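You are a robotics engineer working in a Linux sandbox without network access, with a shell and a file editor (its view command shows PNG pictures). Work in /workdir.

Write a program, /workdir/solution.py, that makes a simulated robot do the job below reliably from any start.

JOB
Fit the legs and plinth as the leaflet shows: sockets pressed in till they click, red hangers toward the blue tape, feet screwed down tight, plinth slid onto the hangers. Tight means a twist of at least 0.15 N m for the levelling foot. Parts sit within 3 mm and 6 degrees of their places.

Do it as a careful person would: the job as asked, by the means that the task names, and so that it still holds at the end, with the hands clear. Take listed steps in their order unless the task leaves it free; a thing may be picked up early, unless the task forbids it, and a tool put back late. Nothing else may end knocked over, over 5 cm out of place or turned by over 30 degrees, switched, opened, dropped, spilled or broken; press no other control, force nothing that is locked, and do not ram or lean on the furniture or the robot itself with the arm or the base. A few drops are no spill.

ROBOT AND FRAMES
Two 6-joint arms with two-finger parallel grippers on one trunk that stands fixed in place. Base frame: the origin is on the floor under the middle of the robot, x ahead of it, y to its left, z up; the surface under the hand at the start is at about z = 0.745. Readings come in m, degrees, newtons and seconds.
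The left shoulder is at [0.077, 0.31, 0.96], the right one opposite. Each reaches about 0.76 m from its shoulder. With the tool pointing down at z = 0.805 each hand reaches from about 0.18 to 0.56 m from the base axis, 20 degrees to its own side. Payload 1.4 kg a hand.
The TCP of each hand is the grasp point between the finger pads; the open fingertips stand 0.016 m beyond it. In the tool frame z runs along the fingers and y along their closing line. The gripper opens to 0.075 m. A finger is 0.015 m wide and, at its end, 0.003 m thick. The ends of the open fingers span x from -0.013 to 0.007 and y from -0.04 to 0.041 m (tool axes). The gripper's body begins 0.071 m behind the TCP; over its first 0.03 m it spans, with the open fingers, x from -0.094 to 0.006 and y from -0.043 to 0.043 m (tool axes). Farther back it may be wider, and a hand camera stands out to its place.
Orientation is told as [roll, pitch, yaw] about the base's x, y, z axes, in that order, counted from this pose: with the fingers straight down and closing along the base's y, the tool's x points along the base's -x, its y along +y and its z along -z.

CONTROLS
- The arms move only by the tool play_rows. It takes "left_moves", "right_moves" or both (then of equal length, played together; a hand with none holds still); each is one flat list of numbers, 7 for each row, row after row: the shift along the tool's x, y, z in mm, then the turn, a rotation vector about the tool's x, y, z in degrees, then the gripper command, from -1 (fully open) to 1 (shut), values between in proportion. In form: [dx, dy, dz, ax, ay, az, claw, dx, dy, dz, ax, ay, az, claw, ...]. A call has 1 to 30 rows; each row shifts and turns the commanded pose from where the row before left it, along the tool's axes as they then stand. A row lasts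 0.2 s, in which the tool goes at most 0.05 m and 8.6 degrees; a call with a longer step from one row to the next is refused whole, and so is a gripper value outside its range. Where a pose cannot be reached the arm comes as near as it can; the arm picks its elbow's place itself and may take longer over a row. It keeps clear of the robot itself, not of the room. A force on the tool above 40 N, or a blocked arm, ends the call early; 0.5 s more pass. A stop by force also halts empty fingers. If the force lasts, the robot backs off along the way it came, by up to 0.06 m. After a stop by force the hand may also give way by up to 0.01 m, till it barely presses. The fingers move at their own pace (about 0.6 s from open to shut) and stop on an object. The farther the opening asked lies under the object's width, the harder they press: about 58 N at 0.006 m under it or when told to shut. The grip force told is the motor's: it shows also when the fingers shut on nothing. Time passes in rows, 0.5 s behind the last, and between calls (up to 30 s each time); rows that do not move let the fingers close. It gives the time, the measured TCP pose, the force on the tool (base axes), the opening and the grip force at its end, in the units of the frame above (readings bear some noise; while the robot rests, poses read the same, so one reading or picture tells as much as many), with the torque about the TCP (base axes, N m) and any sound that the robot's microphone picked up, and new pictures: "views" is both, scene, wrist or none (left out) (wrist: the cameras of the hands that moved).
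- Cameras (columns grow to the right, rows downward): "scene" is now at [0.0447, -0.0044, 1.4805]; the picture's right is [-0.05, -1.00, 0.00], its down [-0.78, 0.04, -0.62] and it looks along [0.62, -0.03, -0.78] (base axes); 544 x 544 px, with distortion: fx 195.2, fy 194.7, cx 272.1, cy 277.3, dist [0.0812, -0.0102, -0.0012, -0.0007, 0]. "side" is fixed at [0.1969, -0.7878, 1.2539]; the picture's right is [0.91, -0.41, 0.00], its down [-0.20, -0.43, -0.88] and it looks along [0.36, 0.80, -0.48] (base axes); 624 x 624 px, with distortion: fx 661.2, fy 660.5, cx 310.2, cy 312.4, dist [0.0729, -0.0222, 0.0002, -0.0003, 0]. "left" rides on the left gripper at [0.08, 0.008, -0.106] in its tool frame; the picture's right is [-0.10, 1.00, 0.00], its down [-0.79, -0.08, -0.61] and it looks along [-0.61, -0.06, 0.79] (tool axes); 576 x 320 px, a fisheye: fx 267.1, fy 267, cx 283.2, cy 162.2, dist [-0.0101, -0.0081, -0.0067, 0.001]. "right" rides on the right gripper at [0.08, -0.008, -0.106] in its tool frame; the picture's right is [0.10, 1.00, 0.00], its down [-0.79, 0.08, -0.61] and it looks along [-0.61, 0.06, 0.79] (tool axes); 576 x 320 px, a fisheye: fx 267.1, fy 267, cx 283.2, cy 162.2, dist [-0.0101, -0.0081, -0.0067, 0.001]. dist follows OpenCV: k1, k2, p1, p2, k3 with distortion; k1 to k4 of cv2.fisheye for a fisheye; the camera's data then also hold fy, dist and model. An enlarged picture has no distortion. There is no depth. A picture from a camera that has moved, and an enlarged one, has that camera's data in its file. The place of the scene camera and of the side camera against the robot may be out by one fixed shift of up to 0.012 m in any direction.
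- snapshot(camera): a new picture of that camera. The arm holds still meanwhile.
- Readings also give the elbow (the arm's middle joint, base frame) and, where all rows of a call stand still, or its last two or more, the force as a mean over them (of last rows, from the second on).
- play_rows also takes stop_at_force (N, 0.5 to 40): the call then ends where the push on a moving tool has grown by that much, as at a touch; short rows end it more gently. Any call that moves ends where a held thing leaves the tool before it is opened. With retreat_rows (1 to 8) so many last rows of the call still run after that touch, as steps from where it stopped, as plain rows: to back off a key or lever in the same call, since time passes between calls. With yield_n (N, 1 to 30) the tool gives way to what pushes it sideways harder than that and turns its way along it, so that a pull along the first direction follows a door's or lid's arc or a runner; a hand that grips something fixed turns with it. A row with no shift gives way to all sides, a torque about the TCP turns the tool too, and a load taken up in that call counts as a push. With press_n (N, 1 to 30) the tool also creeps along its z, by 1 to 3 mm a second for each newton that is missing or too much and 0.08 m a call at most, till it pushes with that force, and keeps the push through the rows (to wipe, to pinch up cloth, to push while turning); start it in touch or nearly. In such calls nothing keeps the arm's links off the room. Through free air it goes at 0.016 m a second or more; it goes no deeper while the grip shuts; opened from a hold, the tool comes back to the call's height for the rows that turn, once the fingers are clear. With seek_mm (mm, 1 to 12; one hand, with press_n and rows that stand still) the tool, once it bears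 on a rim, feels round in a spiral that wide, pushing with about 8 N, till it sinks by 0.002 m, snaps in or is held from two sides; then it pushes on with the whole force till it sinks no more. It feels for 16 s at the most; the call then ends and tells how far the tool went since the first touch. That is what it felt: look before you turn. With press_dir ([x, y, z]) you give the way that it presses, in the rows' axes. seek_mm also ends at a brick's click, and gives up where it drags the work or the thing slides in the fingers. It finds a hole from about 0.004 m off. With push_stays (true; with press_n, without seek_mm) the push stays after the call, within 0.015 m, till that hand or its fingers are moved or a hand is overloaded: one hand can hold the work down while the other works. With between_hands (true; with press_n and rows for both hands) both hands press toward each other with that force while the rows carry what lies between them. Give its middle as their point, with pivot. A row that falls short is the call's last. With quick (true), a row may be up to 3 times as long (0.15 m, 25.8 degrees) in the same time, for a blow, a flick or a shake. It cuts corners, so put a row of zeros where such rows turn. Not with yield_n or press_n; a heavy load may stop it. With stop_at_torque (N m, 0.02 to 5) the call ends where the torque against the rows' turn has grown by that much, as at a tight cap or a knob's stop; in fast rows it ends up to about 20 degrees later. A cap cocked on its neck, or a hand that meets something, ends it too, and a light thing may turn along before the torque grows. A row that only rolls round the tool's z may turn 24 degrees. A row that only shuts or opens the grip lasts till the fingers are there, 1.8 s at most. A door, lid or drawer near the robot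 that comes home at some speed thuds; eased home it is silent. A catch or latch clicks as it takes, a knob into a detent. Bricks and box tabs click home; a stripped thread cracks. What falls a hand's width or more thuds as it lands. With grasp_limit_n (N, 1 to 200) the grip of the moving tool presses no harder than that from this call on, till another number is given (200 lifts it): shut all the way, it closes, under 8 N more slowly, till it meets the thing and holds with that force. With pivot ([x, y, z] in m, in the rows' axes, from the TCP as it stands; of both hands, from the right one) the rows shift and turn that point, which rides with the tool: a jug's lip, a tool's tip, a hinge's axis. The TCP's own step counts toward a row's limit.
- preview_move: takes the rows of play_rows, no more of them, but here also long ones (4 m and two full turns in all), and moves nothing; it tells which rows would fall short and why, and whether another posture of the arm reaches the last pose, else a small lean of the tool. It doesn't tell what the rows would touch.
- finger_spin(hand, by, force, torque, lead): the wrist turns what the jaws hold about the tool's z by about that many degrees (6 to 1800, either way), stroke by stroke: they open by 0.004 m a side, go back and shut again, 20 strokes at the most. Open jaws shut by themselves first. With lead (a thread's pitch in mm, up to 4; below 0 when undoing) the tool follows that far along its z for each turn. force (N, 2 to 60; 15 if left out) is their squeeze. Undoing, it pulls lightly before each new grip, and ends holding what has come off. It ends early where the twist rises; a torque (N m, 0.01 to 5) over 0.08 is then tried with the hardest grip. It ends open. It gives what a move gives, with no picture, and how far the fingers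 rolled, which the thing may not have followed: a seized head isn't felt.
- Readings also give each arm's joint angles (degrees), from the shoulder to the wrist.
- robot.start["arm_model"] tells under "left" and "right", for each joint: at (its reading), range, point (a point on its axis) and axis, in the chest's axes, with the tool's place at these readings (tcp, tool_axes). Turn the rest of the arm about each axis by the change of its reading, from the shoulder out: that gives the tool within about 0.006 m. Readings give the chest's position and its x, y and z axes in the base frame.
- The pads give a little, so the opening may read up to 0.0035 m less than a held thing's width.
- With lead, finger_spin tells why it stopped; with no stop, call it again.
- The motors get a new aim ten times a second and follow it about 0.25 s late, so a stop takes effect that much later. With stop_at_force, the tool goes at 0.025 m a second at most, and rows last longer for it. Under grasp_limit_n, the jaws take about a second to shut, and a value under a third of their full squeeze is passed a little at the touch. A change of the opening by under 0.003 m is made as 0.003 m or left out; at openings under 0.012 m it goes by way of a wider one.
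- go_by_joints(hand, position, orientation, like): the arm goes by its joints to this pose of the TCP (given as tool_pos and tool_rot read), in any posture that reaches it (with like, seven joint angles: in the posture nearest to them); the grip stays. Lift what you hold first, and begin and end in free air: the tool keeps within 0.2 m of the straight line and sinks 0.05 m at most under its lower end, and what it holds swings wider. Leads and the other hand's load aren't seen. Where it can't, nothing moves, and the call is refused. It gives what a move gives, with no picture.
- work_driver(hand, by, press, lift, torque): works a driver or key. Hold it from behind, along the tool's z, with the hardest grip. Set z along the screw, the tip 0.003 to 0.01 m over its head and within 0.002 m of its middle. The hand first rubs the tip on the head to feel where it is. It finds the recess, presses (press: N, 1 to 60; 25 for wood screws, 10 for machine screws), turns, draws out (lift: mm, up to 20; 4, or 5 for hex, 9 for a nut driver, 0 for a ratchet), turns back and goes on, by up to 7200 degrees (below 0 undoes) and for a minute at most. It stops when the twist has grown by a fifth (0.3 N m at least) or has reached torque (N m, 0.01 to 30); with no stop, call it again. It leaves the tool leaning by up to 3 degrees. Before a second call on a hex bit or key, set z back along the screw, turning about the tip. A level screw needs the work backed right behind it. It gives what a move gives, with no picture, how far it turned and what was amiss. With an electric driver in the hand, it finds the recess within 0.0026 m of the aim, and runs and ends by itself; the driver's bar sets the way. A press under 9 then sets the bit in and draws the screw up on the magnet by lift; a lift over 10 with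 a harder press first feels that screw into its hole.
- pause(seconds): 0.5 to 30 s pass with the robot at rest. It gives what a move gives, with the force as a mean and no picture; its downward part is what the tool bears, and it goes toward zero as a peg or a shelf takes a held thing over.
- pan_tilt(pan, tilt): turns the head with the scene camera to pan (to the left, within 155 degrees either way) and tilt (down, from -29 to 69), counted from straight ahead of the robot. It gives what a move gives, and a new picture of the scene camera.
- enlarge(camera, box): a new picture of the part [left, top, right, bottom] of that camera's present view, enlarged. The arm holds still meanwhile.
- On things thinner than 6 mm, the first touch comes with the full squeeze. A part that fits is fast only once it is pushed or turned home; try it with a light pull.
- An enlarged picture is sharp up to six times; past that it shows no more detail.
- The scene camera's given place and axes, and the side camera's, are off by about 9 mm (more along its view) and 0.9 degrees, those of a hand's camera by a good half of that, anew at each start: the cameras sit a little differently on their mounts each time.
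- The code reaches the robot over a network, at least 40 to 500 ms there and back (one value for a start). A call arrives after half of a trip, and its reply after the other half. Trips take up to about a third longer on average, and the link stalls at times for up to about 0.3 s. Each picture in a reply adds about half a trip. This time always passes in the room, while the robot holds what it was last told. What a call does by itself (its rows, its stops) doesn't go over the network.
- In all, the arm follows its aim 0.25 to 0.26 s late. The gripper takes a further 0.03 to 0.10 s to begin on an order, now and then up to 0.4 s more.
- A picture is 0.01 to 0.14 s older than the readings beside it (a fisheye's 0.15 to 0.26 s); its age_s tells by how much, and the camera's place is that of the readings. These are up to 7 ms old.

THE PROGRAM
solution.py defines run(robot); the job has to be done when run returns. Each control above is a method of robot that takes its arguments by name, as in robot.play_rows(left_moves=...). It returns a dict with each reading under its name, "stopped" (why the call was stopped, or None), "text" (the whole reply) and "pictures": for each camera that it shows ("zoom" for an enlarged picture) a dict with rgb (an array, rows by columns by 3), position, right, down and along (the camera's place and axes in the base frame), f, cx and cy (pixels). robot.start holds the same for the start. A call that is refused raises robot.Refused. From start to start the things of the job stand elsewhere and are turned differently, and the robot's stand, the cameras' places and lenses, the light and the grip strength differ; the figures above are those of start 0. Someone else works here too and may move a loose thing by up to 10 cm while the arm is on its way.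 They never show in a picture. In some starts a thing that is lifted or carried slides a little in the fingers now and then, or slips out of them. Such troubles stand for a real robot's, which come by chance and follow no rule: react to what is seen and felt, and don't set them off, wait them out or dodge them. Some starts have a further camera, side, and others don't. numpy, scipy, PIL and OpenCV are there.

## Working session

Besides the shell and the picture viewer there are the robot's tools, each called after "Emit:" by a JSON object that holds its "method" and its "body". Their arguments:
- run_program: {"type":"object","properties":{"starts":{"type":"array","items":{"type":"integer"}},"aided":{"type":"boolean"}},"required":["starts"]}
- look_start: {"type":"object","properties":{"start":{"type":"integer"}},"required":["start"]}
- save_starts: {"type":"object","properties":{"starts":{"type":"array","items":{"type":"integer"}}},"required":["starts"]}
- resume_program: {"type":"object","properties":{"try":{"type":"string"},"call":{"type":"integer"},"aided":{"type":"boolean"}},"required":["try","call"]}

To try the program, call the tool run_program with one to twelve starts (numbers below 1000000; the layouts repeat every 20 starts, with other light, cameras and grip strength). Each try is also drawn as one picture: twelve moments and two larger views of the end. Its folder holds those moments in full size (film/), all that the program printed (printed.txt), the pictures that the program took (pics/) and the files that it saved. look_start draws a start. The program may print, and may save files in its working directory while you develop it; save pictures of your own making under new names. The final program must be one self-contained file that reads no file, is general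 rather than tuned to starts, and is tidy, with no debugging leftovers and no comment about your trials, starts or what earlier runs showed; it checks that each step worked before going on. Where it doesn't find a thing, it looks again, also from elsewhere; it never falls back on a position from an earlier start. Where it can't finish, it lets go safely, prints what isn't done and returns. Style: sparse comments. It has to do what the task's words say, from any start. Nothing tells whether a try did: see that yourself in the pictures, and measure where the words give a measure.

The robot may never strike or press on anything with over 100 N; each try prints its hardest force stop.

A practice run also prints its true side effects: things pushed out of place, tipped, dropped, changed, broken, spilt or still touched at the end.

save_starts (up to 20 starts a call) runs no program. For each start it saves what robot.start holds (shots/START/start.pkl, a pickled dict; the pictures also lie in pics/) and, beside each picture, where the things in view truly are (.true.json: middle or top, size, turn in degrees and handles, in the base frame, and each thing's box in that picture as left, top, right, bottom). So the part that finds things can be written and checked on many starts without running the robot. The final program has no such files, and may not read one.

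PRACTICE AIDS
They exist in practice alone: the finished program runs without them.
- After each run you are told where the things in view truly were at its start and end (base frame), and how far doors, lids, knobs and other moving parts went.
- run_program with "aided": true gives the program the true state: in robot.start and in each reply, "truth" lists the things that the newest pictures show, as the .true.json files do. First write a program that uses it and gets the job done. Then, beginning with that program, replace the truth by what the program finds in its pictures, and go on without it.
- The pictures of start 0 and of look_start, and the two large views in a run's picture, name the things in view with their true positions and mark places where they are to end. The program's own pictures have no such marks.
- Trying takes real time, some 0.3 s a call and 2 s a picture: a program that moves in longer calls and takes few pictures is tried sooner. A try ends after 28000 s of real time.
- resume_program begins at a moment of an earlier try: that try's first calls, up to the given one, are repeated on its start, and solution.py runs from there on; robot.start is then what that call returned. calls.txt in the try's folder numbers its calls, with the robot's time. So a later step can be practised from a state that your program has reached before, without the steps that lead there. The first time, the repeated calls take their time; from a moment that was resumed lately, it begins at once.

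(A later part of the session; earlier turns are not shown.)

```bash
cd /workdir && cat src/a_geom.py src/c_vision.py src/d_arm.py
```

```text
"""Fits sockets, posts, hangers, feet and the plinth to an upturned unit floor."""
import itertools
import math

import cv2
import numpy as np
from scipy.optimize import least_squares
from scipy.spatial import ConvexHull
from scipy.spatial.transform import Rotation

MM = 0.001
UP = np.array([0.0, 0.0, 1.0])
TABLE_Z, TRAY_Z, BOARD_Z = 0.745, 0.754, 0.774


class Trouble(Exception):
    """A step did not work."""


# ---------------------------------------------------------------- poses

def unit(v):
    v = np.asarray(v, float)
    return v / np.maximum(np.linalg.norm(v, axis=-1, keepdims=True), 1e-12)


def size(v):
    return float(np.linalg.norm(v))


def turn(vector):
    return cv2.Rodrigues(np.asarray(vector, float))[0]


def turn_of(R):
    return Rotation.from_matrix(R[:3, :3]).as_rotvec()


def pose(R=None, p=(0, 0, 0)):
    T = np.eye(4)
    if R is not None:
        T[:3, :3] = R[:3, :3]
    T[:3, 3] = p
    return T


def shift(x=0.0, y=0.0, z=0.0):
    return pose(None, (x, y, z))


def rot(axis, degrees):
    c, s = math.cos(math.radians(degrees)), math.sin(math.radians(degrees))
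    i, j = {"x": (1, 2), "y": (2, 0), "z": (0, 1)}[axis]
    T = np.eye(4)
    T[i, i], T[i, j], T[j, i], T[j, j] = c, -s, s, c
    return T


def inv(T):
    return pose(T[:3, :3].T, -T[:3, :3].T @ T[:3, 3])


def apply(T, P):
    return np.asarray(P, float) @ T[:3, :3].T + T[:3, 3]


def moved(T, v):
    return pose(T, T[:3, 3] + v)


def raised(T, dz):
    return moved(T, UP * dz)


def nudged(T, x):
    """T shifted by x[:3] and turned about its own origin by x[3:], in the outer axes."""
    return pose(turn(x[3:]) @ T[:3, :3], T[:3, 3] + x[:3])


def offset(A, B):
    """The nudge that takes A to B."""
    return np.r_[B[:3, 3] - A[:3, 3], turn_of(B[:3, :3] @ A[:3, :3].T)]


def angle(a, b):
    return math.degrees(math.acos(np.clip(unit(a) @ unit(b), -1, 1)))


def yaw_of(T):
    return math.degrees(math.atan2(T[1, 0] - T[0, 1], T[0, 0] + T[1, 1]))


def wrap(degrees, period=360):
    return (degrees + period / 2) % period - period / 2


def level(T):
    return pose(rot("z", yaw_of(T)), T[:3, 3])


# ---------------------------------------------------------------- fitting shapes to pictures

def camera_pose(pic):
    R = Rotation.from_matrix(np.c_[pic["right"], pic["down"], pic["along"]]).as_matrix()
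    return pose(R, pic["position"])


def pixels(pic, C):
    """Where points given in the camera's axes lie in one of its plain, distorted pictures."""
    k = pic["dist"]
    if pic["model"] == "fisheye":
        r = np.maximum(np.hypot(C[:, 0], C[:, 1]), 1e-9)
        t = np.minimum(np.arctan2(r, C[:, 2]), 1.3)
        xy = C[:, :2] * (t * (1 + k[0] * t**2 + k[1] * t**4 + k[2] * t**6 + k[3] * t**8) / r)[:, None]
    else:
        xy = C[:, :2] / C[:, 2:]
        r2 = np.minimum((xy**2).sum(1, keepdims=True), 4)
        xy = xy * (1 + k[0] * r2 + k[1] * r2**2)
    return xy * [pic["f"], pic["fy"]] + [pic["cx"], pic["cy"]]


def sample(image, u):
    flat = u.reshape(len(u), -1, 2).astype(np.float32)
    out = cv2.remap(image, flat[..., 0], flat[..., 1], cv2.INTER_LINEAR, borderMode=cv2.BORDER_REPLICATE)
    return out.reshape(u.shape[:-1] + image.shape[2:])


class View:
    """An enlarged (pinhole) picture and its camera's pose."""

    def __init__(self, pic, T):
        self.T, self.f, self.centre = T, pic["f"], np.array([pic["cx"], pic["cy"]])
        self.rgb = np.asarray(pic["rgb"], np.float32)
        self.tone = np.log(cv2.GaussianBlur(self.rgb, (0, 0), 0.9) + 30)
        self.limit = np.array(self.rgb.shape[1::-1]) - 1
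        self.edges = {}

    def project(self, P):
        C = apply(inv(self.T), P)
        return C[..., :2] / np.maximum(C[..., 2:], 1e-3) * self.f + self.centre

    def rays(self, u):
        xy = (np.asarray(u, float) - self.centre) / self.f
        return np.concatenate([xy, np.ones_like(xy[..., :1])], -1) @ self.T[:3, :3].T

    def on_plane(self, u, z):
        d = self.rays(u)
        return self.T[:3, 3] + d * (z - self.T[2, 3]) / d[..., 2:]

    def inside(self, u, margin=3):
        return ((u > margin) & (u < self.limit - margin)).all(-1)

    def edge_maps(self, blur):
        """Edge strength from 0 to 1 in eight directions."""
        if blur not in self.edges:
            gx, gy = (cv2.Sobel(self.tone, -1, i, 1 - i, scale=0.125) for i in (1, 0))
            xx, xy, yy = (cv2.GaussianBlur((a * b).mean(2), (0, 0), 0.8) for a, b in ((gx, gx), (gx, gy), (gy, gy)))
            maps = []
            for a in np.arange(8) * math.pi / 8:
                c, s = math.cos(2 * a), math.sin(2 * a)
                along = np.maximum((xx - yy) * c + 2 * xy * s - 0.6 * (xx + yy), 0) / 0.4
                maps.append(cv2.GaussianBlur(along / (xx + yy + 0.02**2), (0, 0), blur))
            self.edges[blur] = np.array(maps)
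        return self.edges[blur]


def hidden(P, eye, solids, grow):
    """Which of the points P lie behind one of the convex solids."""
    out = np.zeros(len(P), bool)
    for planes in solids:
        start = P @ planes[:, :3].T - planes[:, 3] - grow
        rate = (eye - P) @ planes[:, :3].T
        t = -start / np.where(np.abs(rate) < 1e-12, 1e-12, rate)
        enter = np.where(rate < 0, t, 0).max(1)
        out |= np.maximum(enter, 0) < np.where(rate >= 0, t, 1).min(1)
    return out


def covered(P, camera, blockers):
    out = np.zeros(len(P), bool)
    for solids, T, grow in blockers:
        back = inv(T)
        out |= hidden(apply(back, P), apply(back, camera[:3, 3]), solids, grow)
    return out


def seen_edges(shape, T, view, blockers=()):
    """The visible edge samples: points (shape's axes), pixels and picture normals."""
    eye = apply(inv(T), view.T[:3, 3])
    sight = unit(eye - shape.points)
    f1, f2 = (shape.n1 * sight).sum(1) > 0, (shape.n2 * sight).sum(1) > 0
    keep = np.where(shape.smooth, f1 ^ f2, f1 | f2)
    corner = (shape.n1 + shape.n2)[keep]
    out = unit(np.cross(shape.tangents[keep], sight[keep]))
    out *= np.sign((out * corner).sum(1, keepdims=True))
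    out = np.where((f1 & f2)[keep, None], unit(corner), out)
    P, D = shape.points[keep] + shape.bevel[keep] * (out - corner), shape.tangents[keep]
    W = apply(T, P)
    u = view.project(W)
    keep = view.inside(u) & ~hidden(P, eye, shape.solids, -0.55 * MM) & ~covered(W, view.T, blockers)
    d = unit(view.project(apply(T, P[keep] + D[keep] * 1e-4)) - u[keep])
    return P[keep], u[keep], d[:, ::-1] * [1, -1]


def find_edges(view, u, normal, reach):
    """Offsets along the normals to the likeliest edges, and how clear these are."""
    s = np.arange(-reach - 1.5, reach + 1.6, 0.5)
    along = normal[:, None, None, ::-1] * [1, -1] * np.array([-1.5, 0, 1.5])[:, None]
    profile = sample(view.tone, u[:, None, None] + normal[:, None, None] * s[:, None, None] + along).mean(2)
    g = np.sqrt(((profile[:, 2:] - profile[:, :-2])**2).mean(2))
    low, mid, high = g[:, :-2], g[:, 1:-1], g[:, 2:]
    s = s[2:-2]
    clear = mid**2 / (mid**2 + 0.015**2) * ((mid >= low) & (mid > high))
    best = (clear * mid**0.3 * np.exp(-(s / reach)**2)).argmax(1)
    low, mid, high, clear = (a[np.arange(len(u)), best] for a in (low, mid, high, clear))
    return s[best] + 0.25 * np.clip((high - low) / np.maximum(2 * mid - low - high, 1e-9), -1, 1), clear


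def slide(shape, T, view, blockers, reach, blur=1.5):
    """Best shift of the shape across the picture within reach (pixels): score and pose."""
    P, u, normal = seen_edges(shape, T, view, blockers)
    if len(P) < 12:
        return 0.0, T
    pick = slice(None, None, max(1, len(P) // 150))
    maps, step = view.edge_maps(blur), max(1, int(blur))
    way = np.round(np.arctan2(normal[pick, 1], normal[pick, 0]) / math.pi * 8).astype(int) % 8
    s = np.arange(-int(reach / step), int(reach / step) + 1) * step
    x, y = (np.clip(np.round(u[pick, i, None] + s).astype(int), 0, view.limit[i]) for i in (0, 1))
    score = maps[way[:, None, None], y[:, :, None], x[:, None, :]].mean(0)
    score *= 1 - 0.15 * (s[:, None]**2 + s**2) / reach**2
    j, i = np.unravel_index(score.argmax(), score.shape)
    depth = apply(inv(view.T) @ T, P.mean(0))[2]
    return float(score[j, i]), moved(T, view.T[:3, :2] @ [s[i], s[j]] * depth / view.f)


class Fit:
    """A fitted pose, the share of its visible edges that the pictures bear out, and their number."""

    def __init__(self, T, support=0.0, count=0):
        self.T, self.support, self.count = T, support, count
        self.merit = count * (support - 0.5)

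    def good(self, support=0.55, count=25):
        return self.support >= support and self.count >= count


def spread(mm, degrees, frame=None, T=None):
    """Prior weights of a pose T from its scatter along and about the room's axes, or those of a frame."""
    weights = np.diag(1 / np.r_[np.broadcast_to(mm, 3) * MM, np.radians(np.broadcast_to(degrees, 3))]**2)
    if frame is None:
        return weights
    R, J = frame[:3, :3].T, np.zeros((6, 6))
    J[:3, :3] = J[3:, 3:] = R
    J[:3, 3:] = R @ np.cross(np.eye(3), frame[:3, 3] - T[:3, 3]).T
    return J.T @ weights @ J


def fit(shape, T, views, prior, blockers=(), anchor=None, reaches=(6, 4, 3, 2, 2)):
    """Draws the shape's edges onto those in the views; the prior ties it to the anchor pose."""
    anchor = T if anchor is None else anchor
    result = Fit(T)
    for reach in reaches:
        marks = []
        for view in views:
            P, u, normal = seen_edges(shape, T, view, blockers)
            if len(P):
                gap, clear = find_edges(view, u, normal, reach)
                marks.append((view, P, u + normal * gap[:, None], normal, clear))
        if not marks:
            return Fit(T)
        for _ in range(3):
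            H, b, hits = prior.copy(), prior @ offset(T, anchor), []
            for view, P, goal, normal, clear in marks:
                W = apply(T, P)
                C = apply(inv(view.T), W)
                miss = ((goal - view.project(W)) * normal).sum(1)
                g = np.c_[normal, -(normal * C[:, :2]).sum(1) / C[:, 2]] * view.f / C[:, 2:] @ view.T[:3, :3].T
                J = np.c_[g, np.cross(W - T[:3, 3], g)]
                w = clear / (1 + (miss / (0.35 * reach))**2)**2
                H += J.T @ (J * w[:, None])
                b += J.T @ (miss * w)
                hits.append(np.minimum(1, 1.5 * clear) * (np.abs(miss) < 1 + 0.25 * MM * view.f / C[:, 2]))
            T = nudged(T, np.linalg.solve(H, b))
        hits = np.concatenate(hits)
        result = Fit(T, float(hits.mean()), len(hits))
    return result


def search(shape, guesses, views, prior, blockers=(), reach=12 * MM, keep=3):
    """The best fit from several rough poses, each of which may be off by `reach` across the picture."""
    view = views[0]
    scale = view.f / size(guesses[0][:3, 3] - view.T[:3, 3])
    blur = 1.5 if reach * scale < 40 else 3.0
    slid = sorted((slide(shape, T, view, blockers, reach * scale, blur) for T in guesses), key=lambda s: -s[0])
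    fits = [fit(shape, T, views, prior, blockers, reaches=(9, 6, 4, 3, 2, 2)) for _, T in slid[:keep]]
    return max(fits, key=lambda f: f.merit)


def hunt(shape, T, view, prior, blockers=(), keep=5):
    """The best fit within the prior round T: rough poses are bred on ever finer edge maps, and the best few refined."""
    P, u, normal = seen_edges(shape, T, view, blockers)
    if len(P) < 12:
        return Fit(T)
    pick, dice = slice(None, None, 1 + len(P) // 130), np.random.default_rng(0)
    arms, u, normal = P[pick] @ T[:3, :3].T, u[pick], normal[pick]
    way = np.round(np.arctan2(normal[:, 1], normal[:, 0]) / math.pi * 8).astype(int) % 8

    def seen(X):
        return view.project(T[:3, 3] + X[:, None, :3] + arms @ Rotation.from_rotvec(X[:, 3:]).inv().as_matrix())

    def drawn(weights, n):
        return dice.standard_normal((n, 6)) @ np.linalg.cholesky(np.linalg.inv(weights)).T

    J = ((seen(np.eye(6) * 1e-5) - u) * normal).sum(2) / 1e-5
    motion = J @ J.T / len(u)
    scatter = math.sqrt(np.trace(motion @ np.linalg.inv(prior)))
    X = drawn(prior, 2000)
    for blur in [b for b in (9.0, 5.0, 3.0, 1.5) if b < max(4, scatter / 2)]:
        for _ in range(3):
            x, y = np.moveaxis(np.clip(np.round(seen(X)), 0, view.limit).astype(int), 2, 0)
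            score = view.edge_maps(blur)[way, y, x].mean(1) * (1 - 0.006 * ((X @ prior) * X).sum(1))
            ranked, best = X[np.argsort(-score)[:400]], []
            while len(ranked) and len(best) < 30:
                best.append(ranked[0])
                ranked = ranked[(((ranked - best[-1]) @ motion) * (ranked - best[-1])).sum(1) > (0.6 * blur)**2]
            best = np.array(best)
            X = np.r_[best, best[dice.integers(len(best), size=900)] + drawn(4 * prior + motion * 6 / blur**2, 900)]
    fits = [fit(shape, nudged(T, x), [view], prior, blockers, T, (4, 3, 2, 2)) for x in best[:keep]]
    return max(fits + [fit(shape, T, [view], prior, blockers)], key=lambda f: f.merit)


def enlarged(robot, camera, lens, T, points, least):
    """An enlarged view round the given points, from a camera at pose T."""
    u = pixels(lens, apply(inv(T), points))
    limit = np.array(lens["rgb"].shape[1::-1])
    half = np.minimum(np.maximum(np.ptp(u, axis=0), least), limit) / 2
    middle = np.clip((u.min(0) + u.max(0)) / 2, half, limit - half)
    box = [int(b) for b in (*(middle - half), *(middle + half))]
    return View(robot.enlarge(camera=camera, box=box)["pictures"]["zoom"], T)


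def around(points, margin):
    return (np.reshape(points, (-1, 1, 3)) + np.r_[np.eye(3), -np.eye(3)] * margin).reshape(-1, 3)


# ---------------------------------------------------------------- the arms

SIDE = {"left": 1, "right": -1}
DOWN = np.diag([-1.0, 1, -1, 1])
UPPER_ARM, FOREARM, WRIST_LINK, WRIST_TO_TCP = 0.264, (0.245, 0.06), 0.074, (0.044, 0, 0.1663)
JOINT_LOW, JOINT_HIGH = np.array([-140, -88, 24, -88, -88, -118]), np.array([140, 118, 170, 88, 88, 118])
STIFFNESS = np.array([80, 80, 80, 9.5, 9.5, 9.5])
# Joint offsets and sag (degrees), base shift (mm), tool shift (mm) and tool turn (degrees).
ERROR_SPREAD = np.array([2, 0.7, 0.7, 2.5, 2.5, 3] + [0.01, 0.2, 0.3, 0.7, 0.7, 0.7] + [12, 12, 3] + [1] * 3 + [0.4] * 3)


def pointing(p, yaw=0.0, lean=0.0, cant=0.0):
    """A tool pose that points down, leaning its tip forward by `lean` and leftward by `cant`."""
    return pose(rot("z", yaw) @ rot("y", -lean) @ rot("x", cant) @ DOWN, p)


def links(hand, q):
    """The frames of the six joints, and the tool's."""
    steps = (shift(0.06, 0.3 * SIDE[hand], 0.96) @ rot("z", q[0]), shift(0.02) @ rot("y", q[1]),
             shift(z=UPPER_ARM) @ rot("y", q[2] - 90), shift(FOREARM[0], 0, FOREARM[1]) @ rot("y", q[3] - 90),
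             shift(z=-WRIST_LINK) @ rot("x", q[4]), DOWN @ rot("z", q[5]), shift(*WRIST_TO_TCP))
    return list(itertools.accumulate(steps, np.matmul))


def joints(hand, T):
    """Joint angles for one tool pose or a stack of them; beyond reach the elbow is straight."""
    x, y, z, p = (T[..., :3, i] for i in range(4))
    w = p - T[..., :3, :3] @ WRIST_TO_TCP - [0.06, 0.3 * SIDE[hand], 0.96]
    azimuth = np.arctan2(w[..., 1], w[..., 0])
    c, s = np.cos(azimuth), np.sin(azimuth)
    across = [v[..., 1] * c - v[..., 0] * s for v in (x, y, z)]
    lean = np.arctan2(z[..., 0] * c + z[..., 1] * s, -z[..., 2])
    out = np.hypot(w[..., 0], w[..., 1]) - 0.02 - WRIST_LINK * np.sin(lean)
    up = w[..., 2] + WRIST_LINK * np.cos(lean)
    a, b, d = UPPER_ARM, math.hypot(*FOREARM), np.hypot(out, up)
    shoulder = np.arctan2(out, up) - np.arccos(np.clip((a * a + d * d - b * b) / (2 * a * d), -1, 1))
    elbow = math.atan2(FOREARM[1], FOREARM[0]) + np.arccos(np.clip((d * d - a * a - b * b) / (2 * a * b), -1, 1))
    return np.degrees(np.stack([azimuth, shoulder, elbow, math.pi - lean - shoulder - elbow,
                                np.arcsin(np.clip(across[2], -1, 1)), np.arctan2(across[0], across[1])], -1))


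def joint_axes(frames):
    return np.array([F[:3, i] for F, i in zip(frames, (2, 1, 1, 1, 0, 2))]), np.array([F[:3, 3] for F in frames[:6]])


def torques(frames, force, at, twist=(0, 0, 0)):
    """What each joint has to give for a force through a point of the tool, and a twist."""
    axes, points = joint_axes(frames)
    return (axes * (np.cross(apply(frames[6], at) - points, force) + twist)).sum(1)


def slack(q):
    """Degrees to the nearest joint limit."""
    return np.minimum(q - JOINT_LOW, JOINT_HIGH - q).min(-1)


def line(A, B, step=30 * MM, degrees=7):
    x = offset(A, B)
    n = max(1, math.ceil(max(size(x[:3]) / step, math.degrees(size(x[3:])) / degrees)))
    return [nudged(A, x * (i + 1) / n) for i in range(n)]


def swing(hand, A, B, degrees=7.5):
    """Poses that lead from A to B by the joints, so that none is out of reach."""
    a, b = joints(hand, A), joints(hand, B)
    return [links(hand, a + (b - a) * t)[6] for t in np.linspace(0, 1, 2 + int(np.abs(b - a).max() / degrees))[1:-1]] + [B]


def opening(width):
    return float(np.clip(1 - width / 0.0375, -1, 1))


class Arm:
    """One arm. Poses are true ones in the room unless they are called read or ordered."""

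    def __init__(self, robot, hand):
        self.robot, self.hand, self.claw = robot, hand, -1.0
        self.heard, self.adrift = "", False
        self.errors, self.sightings = np.zeros(len(ERROR_SPREAD)), []
        self.note(robot.start)
        self.ordered, self.lens = self.read, robot.start["pictures"][hand]
        self.mount = inv(self.read) @ camera_pose(self.lens)

    def note(self, reply):
        R = Rotation.from_euler("xyz", reply[self.hand + "_tool_rot"], degrees=True).as_matrix()
        self.read = pose(R, reply[self.hand + "_tool_pos"]) @ DOWN
        self.width, self.reply = reply[self.hand + "_width"], reply
        self.heard += reply.get("heard") or ""
        self.force = np.array(reply.get(self.hand + "_mean force", reply[self.hand + "_ft_force"]))  #DBG

    def true(self, read, errors=None):
        e = self.errors if errors is None else errors
        q = joints(self.hand, read)
        frames = links(self.hand, q)
        lever = torques(frames, UP, (-0.04, 0, -0.11))
        bent = links(self.hand, q + e[:6] + e[6:12] * lever * 10)[6]
        return moved(nudged(read, offset(frames[6], bent)), e[12:15] * MM) @ pose(turn(np.radians(e[18:])), e[15:18] * MM)

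    def aim(self, T):
        """The reading at which the tool truly is at T."""
        read = T
        for _ in range(3):
            read = nudged(read, offset(self.true(read), T))
        return read

    @property
    def pose(self):
        return self.true(self.read)

    def learn(self, seen, known):
        """Refines the errors from a thing whose pose is known and has just been seen."""
        self.sightings.append((self.read, known @ inv(seen) @ self.pose))
        scatter = np.r_[[1.2 * MM] * 3, np.radians([0.3] * 3)]

        def misses(x):
            return np.concatenate([x] + [offset(self.true(read, x * ERROR_SPREAD), T) / scatter
                                         for read, T in self.sightings])

        best = least_squares(misses, self.errors / ERROR_SPREAD, loss="soft_l1", f_scale=2, max_nfev=12)
        self.errors = best.x * ERROR_SPREAD

    def look(self, points):
        return enlarged(self.robot, self.hand, self.lens, self.pose @ self.mount, points, 190)

    def blocker(self):
        return hand_solids(self.width), self.pose, 1 * MM

    def play(self, orders, **options):
        """Runs through ordered poses, one a row. Returns why it stopped, if it did."""
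        orders, stop = [T for A, B in zip([self.ordered] + orders, orders) for T in line(A, B, 48 * MM, 8.4)], None
        for i in range(0, len(orders), 30):
            rows = []
            for T in orders[i:i + 30]:
                step, self.ordered = inv(self.ordered) @ T, T
                rows += [*step[:3, 3] / MM, *np.degrees(turn_of(step)), self.claw]
            reply = self.robot.play_rows(**{self.hand + "_moves": [float(v) for v in rows]}, **options)
            self.note(reply)
            stop = reply["stopped"] or ("out of reach" if "out of reach" in reply["text"] else None)
            if stop:
                break
        if stop or self.adrift:
            self.rest()
        return stop

    def rest(self):
        """Orders the pose that is read: after a stop it is not known what the robot holds to."""
        self.ordered, self.adrift = self.read, True
        euler = Rotation.from_matrix((self.read @ DOWN)[:3, :3]).as_euler("xyz", degrees=True)
        try:
            self.note(self.robot.go_by_joints(hand=self.hand, position=self.read[:3, 3].tolist(), orientation=euler.tolist(),
                                              like=self.reply[self.hand + "_joint angles"]))
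            self.adrift = bool(self.reply["stopped"])
        except self.robot.Refused as refusal:
            log("      ! rest refused", refusal)  #DBG

    def pushing(self, order, force, at=(0, 0, 0), twist=(0, 0, 0)):
        """The order under which the soft joints, held at `order`, give just this force and twist."""
        q = joints(self.hand, order)
        return links(self.hand, q + np.degrees(torques(links(self.hand, q), force, at, twist) / STIFFNESS))[6]

    def settle(self, T, tolerance=1.0 * MM, tries=3):
        """Works off what the soft joints leave between the reading and T."""
        goal = self.aim(T)
        for _ in range(tries):
            miss = offset(self.read, goal)
            if size(miss[:3]) < tolerance and size(miss[3:]) < 12 * tolerance:
                break
            self.play(line(self.ordered, nudged(self.ordered, miss)))

    def grip(self, width, **options):
        self.claw = opening(width)
        self.play([self.ordered] * 3, **options)
```

```bash
cd /workdir && cat mock.py && cat st.py && cat lg.sh && cat all20.sh && cat src/b_shapes.py | head -210
```

```text
import sys,glob,pickle,time,traceback,os
for _f in sorted(glob.glob('/workdir/src/*.py')): exec(compile(open(_f).read(),_f,'exec'))
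np.set_printoptions(precision=2,suppress=True,linewidth=200)
VERB=os.environ.get('V');OUT=[]
def log(*a):
    if VERB: print(*a)
    if a[0]=='MOVE': OUT.append(f"{a[1][0].upper()}{a[2][:2]}{'' if a[4] else '~'}{a[3]:.0f}")
    if a[0] in('TROUBLE','DRAG','HIT','REACH'): OUT.append(' '.join(map(str,a)))
def dbg(*a,**k): pass
def dbg_scene(*a): pass
def mmdeg(x): return x*np.r_[[1000]*3,[57.3]*3]
KN={k.name:k for k in PARTS+(BOARD,TRAY,LEAFLET)}
class Mock:
    def __init__(s,n):
        s.start=pickle.load(open(f'shots/{n}/start.pkl','rb'));s.things=[Thing(KN[k],T) for k,T in pickle.load(open(f'shots/scene{n}.pkl','rb'))]
        s.board=[t for t in s.things if t.kind is BOARD][0];s.cmd={h:Arm(s,h).read for h in SIDE};s.T=dict(s.cmd);s.w={h:.075 for h in SIDE};s.held={};s.on={};s.clock=0;s.calls=0;s.pics=0;s.hits=set();s.P=places()
    def reply(s,**k):
        r={'stopped':None,'text':'','left_joint angles':[0]*7,'right_joint angles':[0]*7};s.calls+=1
        for h in SIDE:
            r.update({h+'_tool_pos':s.T[h][:3,3],h+'_tool_rot':Rotation.from_matrix((s.T[h]@DOWN)[:3,:3]).as_euler('xyz',degrees=True),h+'_width':s.w[h],h+'_ft_force':[0,0,0],h+'_ft_torque':[0,0,0],h+'_grip_force':0})
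        r.update(k);return r
    class Refused(Exception): pass
    def go_by_joints(s,hand,position,orientation,like):
        s.cmd[hand]=s.T[hand];return s.reply()
    def enlarge(s,camera,box):
        s.pics+=1;return s.reply(pictures={'zoom':dict(rgb=np.zeros((8,8,3)),f=1,cx=4,cy=4)})
    def seat(s,t):
        for p in s.P:
            T=s.board.T@p.T
            if p.kind is t.kind and size((t.T-T)[:2,3])<.03 and t.T[2,2]>.9: return T
    def play_rows(s,stop_at_torque=None,grasp_limit_n=None,**k):
        (key,rows),=k.items();h=key[:-6];rows=np.reshape(rows,(-1,7));extra={};s.clock+=.7+.2*len(rows)
        assert 1<=len(rows)<=30 and np.linalg.norm(rows[:,:3],axis=1).max()<=50 and np.linalg.norm(rows[:,3:6],axis=1).max()<=8.6
        for r in rows:
            old=s.T[h];s.cmd[h]=s.cmd[h]@pose(turn(np.radians(r[3:6])),r[:3]*MM);T=s.cmd[h];w=.0375*(1-r[6])
            q=joints(h,T)
            if slack(q)<-1 and ('R',s.calls) not in s.hits: s.hits.add(('R',s.calls));log('REACH',np.round(q))
            if h in s.held and w>s.w[h]:
                t=s.held.pop(h)[0];S=s.seat(t)
                if S is not None:
                    if t not in s.on: t.T=raised(S,.0105 if t.kind is FOOT else 0)
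                    s.on[t]=inv(s.board.T)@t.T
            if h in s.held:
                t,H=s.held[h]
                if t in s.on and t.kind is FOOT:
                    gap=t.T[2,3]-s.seat(t)[2,3]+offset(old,T)[5]/6.28*.003
                    t.T=raised(t.T,max(gap,0)-(t.T[2,3]-s.seat(t)[2,3]))
                    if gap<0: s.cmd[h]=old;extra['stopped']='torque';break
                elif t in s.on:
                    B=T@H@inv(s.on[t]);s.board.T=pose(level(B),[*B[:2,3],BOARD_Z])
                    for u in s.on: u.T=s.board.T@s.on[u]
                else:
                    t.T=T@H;S=s.seat(t);z=(S[2,3] if S is not None else JOB.scene.grounded(t.kind.shape,t.T)[2,3])-t.T[2,3]
                    if S is not None and t.kind is FOOT: z+=.0105
                    if S is not None and z>-.002: T=moved(T,(S-t.T)[:3,3]*[1,1,0]);t.T=T@H
                    if z>0: T=raised(T,z);t.T=T@H
                    if z>.02 and t.kind is SOCKET: extra['heard']='snap'
            else:
                s.w[h]=w
                if w<.001:
                    c=(T@PAD)[:3,3];t=min([t for t in s.things if t.kind in PARTS],key=lambda t:Bulk([t],0).gap(c[None],reach=1,over=0))
                    G=inv(t.T)@T;s.w[h]=.016 if t.kind is PLINTH else .0424 if t.kind is FOOT else .026 if t.kind is POST else (.0502 if abs(G[1,1])>.7 else .0349) if t.kind is HANGER else (.0345 if (G@PAD)[2,3]>.006 else .05);s.held[h]=(t,inv(T)@t.T)
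            s.T[h]=T
            b=hand_balls(h,s.w[h],s.w[h]);b[:,3]=np.maximum(0,b[:,3]-.004);mine=s.held.get(h,[None])[0]
            for t in s.things:
                if t is not mine and size(t.middle-T[:3,3])<.45:
                    P=apply(T,b[:,:3]);g=Bulk([t],0).gap(P,b[:,3],over=0)
                    if mine and mine not in s.on and s.seat(mine) is None and t.kind not in(TRAY,BOARD): g=min(g,Bulk([t],0).gap(apply(mine.T,mine.kind.shape.points[::4]),over=0))
                    if g<-.001 and (s.calls,t) not in s.hits: s.hits.add((s.calls,t));log('HIT',t.kind.name,f'{g*1000:.0f}',[f.name for f in traceback.extract_stack()][-5:-3])
        return s.reply(**extra)
def search(shape,guesses,*a,**k):
    if not hasattr(shape,'corners'): return Fit(np.eye(4),1,99)
    c=[t for t in R.things if t.kind.shape is shape] or [R.board];t=min(c,key=lambda t:size((t.T-guesses[0])[:3,3]))
    return Fit(nearest_alike(t.kind,t.T,guesses[0]),1,99)
def hunt(shape,T,*a,**k): return search(shape,[T])
def fit(shape,T,*a,**k): return search(shape,[T])
def right_way_round(kind,T,*a): return T
def survey(s):
    s.loose=[Thing(t.kind,t.T) for t in R.things if t.kind in PARTS and t not in R.on]
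    s.tray,s.leaflet=[[Thing(t.kind,t.T) for t in R.things if t.kind is k][0] for k in(TRAY,LEAFLET)];s.board=s.board or Thing(BOARD,R.board.T);s.move_board(R.board.T);R.pics+=8
Scene.survey=survey
Arm.pushing=lambda s,order,force,at=None,twist=(0,0,0): nudged(order,np.r_[0,0,force[2]*.0012,0,0,twist[2]/9.5])
Arm.learn=lambda s,*a:s.sightings.append(0)
for n in map(int,sys.argv[1:]):
    R=Mock(n);OUT.clear();t0=time.time()
    if os.environ.get('PRE'): exec(os.environ['PRE'])
    try: JOB=Job(R);JOB.work()
    except Exception: OUT.append(traceback.format_exc())
    print(n,f'{time.time()-t0:.0f}s sim {R.clock:.0f} calls {R.calls} pics {R.pics} done {sum(p.done for p in JOB.scene.places)}:',' '.join(o[:60] if 'Traceback' not in o else o[-400:] for o in OUT)[:700],flush=True)
import glob,pickle,re,sys,time
for _f in sorted(glob.glob('/workdir/src/*.py')): exec(compile(open(_f).read(),_f,'exec'))
np.set_printoptions(precision=2,suppress=True,linewidth=200)
def log(*a): print(*a)
def mmdeg(x): return x*np.r_[[1000]*3,[57.3]*3]
KN={k.name:k for k in PARTS+(BOARD,TRAY,LEAFLET)}
class Dummy:
    def __init__(s): s.start=pickle.load(open('/workdir/shots/0/start.pkl','rb'))
def load(run,n=None):
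    S=pickle.load(open(f'/workdir/runs/{run}/states.pkl','rb'));n=max(k for k in S if n is None or k<=n);st=S[n];job=Job(Dummy());s=job.scene
    for a,(e,m,o,c,l) in zip(job.arms,st['arms']): a.errors,a.mount,a.ordered,a.claw,a.read=e,m,o,c,o
    s.fix=st['fix'];s.board=Thing(BOARD,st['board']);s.tray=Thing(TRAY,st['tray']);s.leaflet=Thing(LEAFLET,st['leaflet']);s.loose=[Thing(KN[k],T) for k,T in st['loose']]
    for p,(has,at,done) in zip(s.places,st['places']):
        if has: p.fill(Thing(p.kind,np.eye(4)),at[2,3]-p.T[2,3]);p.done=done
    s.move_board(s.board.T);return job
#!/bin/sh
# lg.sh RUN [from] [to] : compact log
f=runs/$1/log.txt
awk -v a=${2:-0} -v b=${3:-99999} '{if(substr($1,1,1)=="[")n=substr($1,2)+0; if(n>=a&&n<=b)print}' $f | sed -e 's/  */ /g; s/\[ /[/g; s/ \]/]/g; s/stopped in row//g; s/the commanded pose is now the measured one//g' | cut -c1-${W:-200}
(python3 t20.py 0 1 2 3 4 5 6 7 8 9 > /tmp/o1 2>&1 &  python3 t20.py 10 11 12 13 14 15 16 17 18 19 > /tmp/o2 2>&1; wait); cat /tmp/o1 /tmp/o2 | sed 's/array//g' | cut -c1-330
# ---------------------------------------------------------------- shapes (given in mm)

def rect(x0, x1, y0, y1):
    return np.array([[x0, y0], [x1, y0], [x1, y1], [x0, y1]], float)


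def square(side):
    return rect(-side / 2, side / 2, -side / 2, side / 2)


def circle(radius, x=0.0, y=0.0, n=32):
    a = np.arange(n) * 2 * math.pi / n
    return np.c_[x + radius * np.cos(a), y + radius * np.sin(a)]


class Shape:
    """Edge samples to look for in pictures, and convex solids that hide them."""

    def __init__(self, step):
        self.step, self.rows, self.solids, self.boxes = step, [], [], []

    def edge(self, a, b, n1, n2, bevel=0.0, smooth=False):
        a, b = np.array(a, float), np.array(b, float)
        n = max(1, round(size(b - a) / self.step))
        for t in (np.arange(n) + 0.5) / n:
            self.rows.append(np.r_[(a + t * (b - a)) * MM, unit(b - a), n1, n2, bevel * MM, smooth])

    def outline(self, poly, z, up=None, bevel=0.0):
        """The rim of a prism's end face, or with no `up` a line drawn on a top face."""
        for a, b in zip(poly, np.roll(poly, -1, 0)):
            side = unit([b[1] - a[1], a[0] - b[0], 0])
            self.edge([*a, z], [*b, z], UP * (up or 1), side if up else UP, bevel)

    def prism(self, poly, z0, z1, bevel=0.0, ends=(True, True)):
        """Counter-clockwise for an outer wall, clockwise for a hole."""
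        for wanted, z, up in zip(ends, (z0, z1), (-1, 1)):
            if wanted:
                self.outline(poly, z, up, bevel)
        for a, b, c in zip(np.roll(poly, 1, 0), poly, np.roll(poly, -1, 0)):
            n1, n2 = unit([b[1] - a[1], a[0] - b[0], 0]), unit([c[1] - b[1], b[0] - c[0], 0])
            smooth, convex = n1 @ n2 > 0.7, np.cross(n1, n2)[2] > 0
            self.edge([*b, z0 + bevel], [*b, z1 - bevel], n1, n2, bevel * (convex and not smooth), smooth)

    def solid(self, poly, z0, z1):
        side = unit((np.roll(poly, -1, 0) - poly) @ [[0, -1], [1, 0]])
        planes = np.c_[side, np.zeros(len(poly)), (side * poly).sum(1) * MM]
        self.solids.append(np.r_[planes, [[0, 0, 1, z1 * MM], [0, 0, -1, -z0 * MM]]])
        self.boxes.append(np.r_[np.c_[poly, np.full(len(poly), z0)], np.c_[poly, np.full(len(poly), z1)]] * MM)

    def block(self, poly, z0, z1, bevel=0.0, ends=(True, True)):
        self.prism(poly, z0, z1, bevel, ends)
        self.solid(poly[::max(1, len(poly) // 16)], z0, z1)

    def walls(self, outer, inner, z0, z1):
        o, i = outer / 2, inner / 2
        for r in ((-o, o, i, o), (-o, o, -o, -i), (i, o, -o, o), (-o, -i, -o, o)):
            self.solid(rect(*r), z0, z1)

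    def add(self, other, T):
        rows = np.array(other.rows)
        for i in (0, 3, 6, 9):
            rows[:, i:i + 3] = rows[:, i:i + 3] @ T[:3, :3].T + (T[:3, 3] if i == 0 else 0)
        self.rows += list(rows)
        for planes, corners in zip(other.solids, other.boxes):
            normals = planes[:, :3] @ T[:3, :3].T
            self.solids.append(np.c_[normals, planes[:, 3] + normals @ T[:3, 3]])
            self.boxes.append(apply(T, corners))

    def done(self):
        rows = np.array(self.rows)
        self.points, self.tangents, self.n1, self.n2 = (rows[:, i:i + 3] for i in (0, 3, 6, 9))
        self.bevel, self.smooth = rows[:, 12:13], rows[:, 13] > 0
        if self.boxes:
            self.corners = np.concatenate(self.boxes)
            self.middle = (self.corners.min(0) + self.corners.max(0)) / 2
        return self


def socket_shape(flange=3.9, top=25.8, outer=34.5, inner=26.5, peg=4.0, bevel=1.35):
    s = Shape(2.5)
    s.block(square(50), 0, flange, bevel)
    s.prism(square(outer), flange, top, bevel, (False, True))
    s.outline(square(outer), flange)
    s.prism(square(inner)[::-1], flange, top, bevel, (False, True))
    s.walls(outer, inner, flange, top)
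    for x, y in square(34):
        s.prism(circle(peg, x, y, 12), -7, 0, 0, (False, False))
        s.solid(circle(peg - 0.5, x, y, 6), -10, 0)
    return s.done()


def post_shape(ring=10.8, bore=8.25, bevel=1.7):
    s = Shape(2.5)
    s.block(square(26), 0, 78, bevel)
    s.outline(circle(ring, n=24), 78)
    s.outline(circle(bore, n=24), 78)
    return s.done()


def hanger_shape(outer=34.9, inner=26.6, neck=4.2, back=29.5, front=32.8, wing=13.8, high=16.0, bevel=1.1):
    s, o = Shape(2.5), outer / 2
    half = [(o, -o), (o, o), (neck, o), (neck, back), (wing, back), (wing, front)]
    s.prism(np.array(half + [(-x, y) for x, y in half[::-1]]), 0, high, bevel)
    s.prism(square(inner)[::-1], 0, high, bevel)
    s.walls(outer, inner, 0, high)
    s.solid(rect(-neck, neck, o - 2, back + 2), 0, high)
    s.solid(rect(-wing, wing, back, front), 0, high)
    return s.done()


def foot_shape(radius=21.2, under=14.0, top=28.8, ring=17.0, pad=12.0, stem=7.5, bevel=2.2):
    s = Shape(2.5)
    s.block(circle(radius, n=48), under, top, bevel)
    s.outline(circle(ring), top)
    s.outline(circle(pad, n=24), top)
    s.block(circle(stem, n=16), 0, under, 0, (True, False))
    return s.done()


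def plinth_shape(length=268.0, thick=16.0, high=88.0, apart=85.0, half=17.75, inner=15.25, gap=6.1, deep=8.3, slot=5.8,
                 low=22.3, top=50.0):
    s = Shape(4)
    s.block(rect(-length / 2, length / 2, 0, thick), 0, high)
    s.step = 2
    for x, side in itertools.product((apart, -apart), (1, -1)):
        hook = np.array([(half, 0), (inner, 0), (inner, -slot), (gap, -slot), (gap, -deep), (half, -deep)])
        s.prism((hook * [side, 1] + [x, 0])[::side], low, top)
        s.solid(rect(*sorted((x + side * gap, x + side * half)), -deep, -slot), low, top)
        s.solid(rect(*sorted((x + side * inner, x + side * half)), -deep, 2), low, top)
    return s.done()


def finger_shape(width):
    """The outline of both fingers as the hand's own camera sees it, in the tool's axes."""
    s, ahead = Shape(1.5), np.array([1.0, 0, 0])
    back = [(7, 3.05, 14.5), (7.1, 7.55, -11.1), (7.3, 23.65, -50)]
    pad = [(7, 0, 16), (-3.85, 0, 16), (-17.6, 0, 0), (-29.7, 0, -19.8)]
    for side, outline in itertools.product((1, -1), (back, pad)):
        corners = [(x, side * (width / MM / 2 + y), z) for x, y, z in outline]
        for a, b in zip(corners, corners[1:]):
            s.edge(a, b, ahead, ahead)
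    return s.done()


def hull(points):
    planes = np.unique(ConvexHull(np.array(points) * MM).equations.round(6), axis=0)
    return planes * [1, 1, 1, -1]


# Slices through a finger: z, how far it reaches toward -x, and its thickness.
FINGER = [(16, -4, 3), (0, -18, 5.5), (-11, -27, 7.6), (-33, -49, 17), (-50, -90, 24), (-62, -97, 24)]


def hand_solids(width):
    half = width / MM / 2
    solids = [hull([(x, side * (half + y), z) for z, far, thick in piece for x in (7.2, far) for y in (0, thick)])
              for side in (1, -1) for piece in (FINGER[:3], FINGER[2:4], FINGER[3:])]
    return solids + [hull(list(itertools.product((-94, 9), (-50, 50), (-54, -90))))]


def hand_balls(hand, closed, opened):
    """Rows of centre and radius: balls that cover the hand between two openings, in the tool's axes."""
    z, far, thick = np.array(FINGER[::-1]).T
    balls = []
    for height in (16, 10, 2, -8, -19, -30, -41, -51, -60):
        end, back = np.interp(height, z, far), np.interp(height, z, thick)
        for x in np.linspace(7, end, 2 + int((7 - end) / 13)):
            out = max(3, back * min(1, 1.25 - (7 - x) / (7 - end) * 0.75))
            balls += [(x, side * y, height, 0) for side in (1, -1) for y in (closed / MM / 2 + 1.5, opened / MM / 2 + out)]
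    balls += [(x, y, -76, 15) for x in (-84, -58, -32, -4) for y in (-35, -12, 12, 35)]
    balls += [(-44, 0, height, 35) for height in (-105, -135)]
    balls += [(x, 0, -123, 12) for x in (0, 20, 40, 60)]
    balls += [(88, 9 if hand == "left" else -9, -118, 25), (-84, 0, -96, 20), (-44, 0, -180, 60)]
    return np.array(balls) * MM


SEATS = np.array([[85, 51.3], [-85, 51.3], [85, -75.2], [-85, -75.2]])
HOLES = np.array([seat + corner for seat in SEATS for corner in square(34)])


def board_shape(holes=HOLES, hole=4.3, tape=109.2, bevel=0.3):
    s = Shape(6)
    s.outline(rect(-134, 134, -120, 120), 0, 1, bevel)
    s.solid(rect(-134, 134, -120, 120), -18, 0)
    s.edge([-134, tape, 0], [134, tape, 0], UP, UP)
    for x, y in holes:
        s.outline(circle(hole / math.cos(math.pi / 12), x, y, 12), 0)
    return s.done()


def tray_shape():
    s = Shape(6)
    s.block(rect(-152, 152, -417, 417), -9, 0, 0, (False, True))
    for xs, ys, dx, dy, high in (((7, 92), (212, 307), 24, 7.8, 12), ((22.5, 101), (-200, -279.5), 15.7, 15.7, 13.5),
                                 ((-27.5, 32), (-368, -397), 14.5, 6, 14)):
        for x, y in itertools.product(xs, ys):
            s.block(rect(x - dx, x + dx, y - dy, y + dy), 0, high, 0, (False, True))
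    return s.done()


def leaflet_shape():
    """Its origin is the middle of its lower edge, and x runs up the sheet."""
    s = Shape(8)
    s.block(rect(0, 300, -210, 210), -4, 0, 0, (False, True))
    return s.done()
```

```bash
cd /workdir && grep -n "SURVEY\|TROUBLE\|Traceback\|Error" runs/017_start100/log.txt | cut -c1-220 | tail -20; ls runs/017_start100 | head -20; cat t20.py
```

```text
1:[15 7]     #1 SURVEY board [ 0.49 -0.02] -94.75 1.0 missing [0, 0, 0, 0, 0] [('plinth', 'any way', 0.75)]
14:[50 74]     #12 SURVEY board [ 0.49 -0.02] -94.75 1.0 missing [0, 0, 0, 0, 0] [('plinth', 'any way', 0.75)]
59:[141 208]     #31 SURVEY board [0.43 0.01] -96.26 0.94 missing [0, 0, 0, 0, 0] [('plinth', 'any way', 0.76)]
595:[1174 1856] TROUBLE the arm cannot get there
600:[1182 1863] TROUBLE in let_go the arm cannot get there
609:[1201 1876]     #264 SURVEY board [0.43 0.02] -95.86 0.9 missing [0, 0, 0, 0, 1] []
612:[1201 1876] Traceback (most recent call last):
637:IndexError: list index out of range
calls.txt
dbg_001_scene.jpg
dbg_002_fingers.jpg
dbg_003_calibrate.jpg
dbg_004_calibrate.jpg
dbg_005_calibrate.jpg
dbg_006_calibrate.jpg
dbg_007_fingers.jpg
dbg_008_calibrate.jpg
dbg_009_calibrate.jpg
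dbg_010_calibrate.jpg
dbg_011_calibrate.jpg
dbg_012_scene.jpg
dbg_013_locate_socket.jpg
dbg_014_in_hand.jpg
dbg_015_floor_0.99.jpg
dbg_016_in_hand.jpg
dbg_017_floor_0.98.jpg
dbg_018_in_hand.jpg
dbg_019_floor_1.00.jpg
from dv import *
NAME={'socket':(SOCKET,(0,0,8)),'post':(POST,(0,0,39)),'hanger':(HANGER,(0,7.5,8)),'levelling':(FOOT,(0,0,14.5)),'short':(PLINTH,(0,4,44))}
def run_of(n): return os.path.basename(glob.glob(f'runs/00[67]_start{n+20}')[0])
def scene_of(n):
    r=load(run_of(n));s=Scene(None);v=mosaic(r[0]['pictures']['scene'],[x['pictures']['zoom'] for x in r[1:] if x.get('tag')=='tile'])
    s.overview=lambda:v;s.survey();return s,r[0]['truth']
def picture(s):
    im=draw(s.view,[(t.kind.shape,t.T) for t in s.things],1,.7)
    m=np.dstack([s.masks['grey'],s.masks['green'],s.masks['red']]).astype(np.uint8)*255;m[~s.free]//=2
    return im,m
if __name__=='__main__':
    ims=[]
    for n in map(int,sys.argv[1:]):
        t0=time.time();s,tr=scene_of(n);b=[t for t in tr if 'floor' in t['name']][0];d=s.board.T[:3,3]-b['centre'];d[2]=0
        pl=[x for x in s.loose if x.kind is PLINTH];tp=[t for t in tr if 'short' in t['name']][0]
        yw=math.degrees((apply(pl[0].T,[0,.004,.044])-d-tp['centre'])[0]/.38) if pl else 0
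        W=pose(None,b['centre'])@rot('z',-yw)@pose(None,-d-b['centre'])
        out=[];errs=[]
        for t in tr:
            for k,(kind,c) in NAME.items():
                if k in t['name'] and not(k=='socket' and 'post' in t['name']):
                    c=[(size(apply(W@x.T,np.array(c)*MM)-t['centre'])/MM,x) for x in s.loose if x.kind is kind];e,x=min(c,key=lambda a:a[0]) if c else(999,None)
                    tilt=angle(x.T[:3,2],UP) if x else 0
                    if kind is HANGER: tilt=min(tilt,180-tilt)
                    errs.append(e)
                    if e>7 or abs(tilt-t['tilt'])>7 or x.info[2]<.7 or (kind is PLINTH and abs(wrap(yaw_of(x.T)-t['yaw']))>5): out.append(f"{kind.name} e{e:.0f} tilt {tilt:.0f}/{t['tilt']} {(x.info[0],np.round(x.info[1:],2)) if x else ''}")
        print(n,f'{time.time()-t0:.0f}s board {s.board_fit.support:.2f} tray {s.tray_fit.support:.2f} leaf {s.leaflet_fit.support:.2f} med {np.median(errs):.1f}',*out,sep=' | ',flush=True)
        ims+=picture(s);s.view=s.masks=s.free=s.overview=None;s.robot=None;pickle.dump(([(t.kind.name,t.T) for t in s.things]),open(f'shots/scene{n}.pkl','wb'))
        cv2.imwrite(f'/tmp/s{n}.jpg',ims[-2]);cv2.imwrite(f'/tmp/m{n}.jpg',ims[-1])
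    sheet(ims[:4],'/tmp/a.png',2,900)
```

```bash
cd /workdir && python3 - <<'E'
import cv2
a=cv2.imread('runs/017_start100/dbg_264_scene.jpg');b=cv2.imread('runs/017_start100/dbg_001_scene.jpg')
import numpy as np
cv2.imwrite('/tmp/a.png',cv2.resize(np.r_[b[200:],a[200:]],None,fx=.8,fy=.8,interpolation=cv2.INTER_AREA))
E
```

```text
(no output)
```

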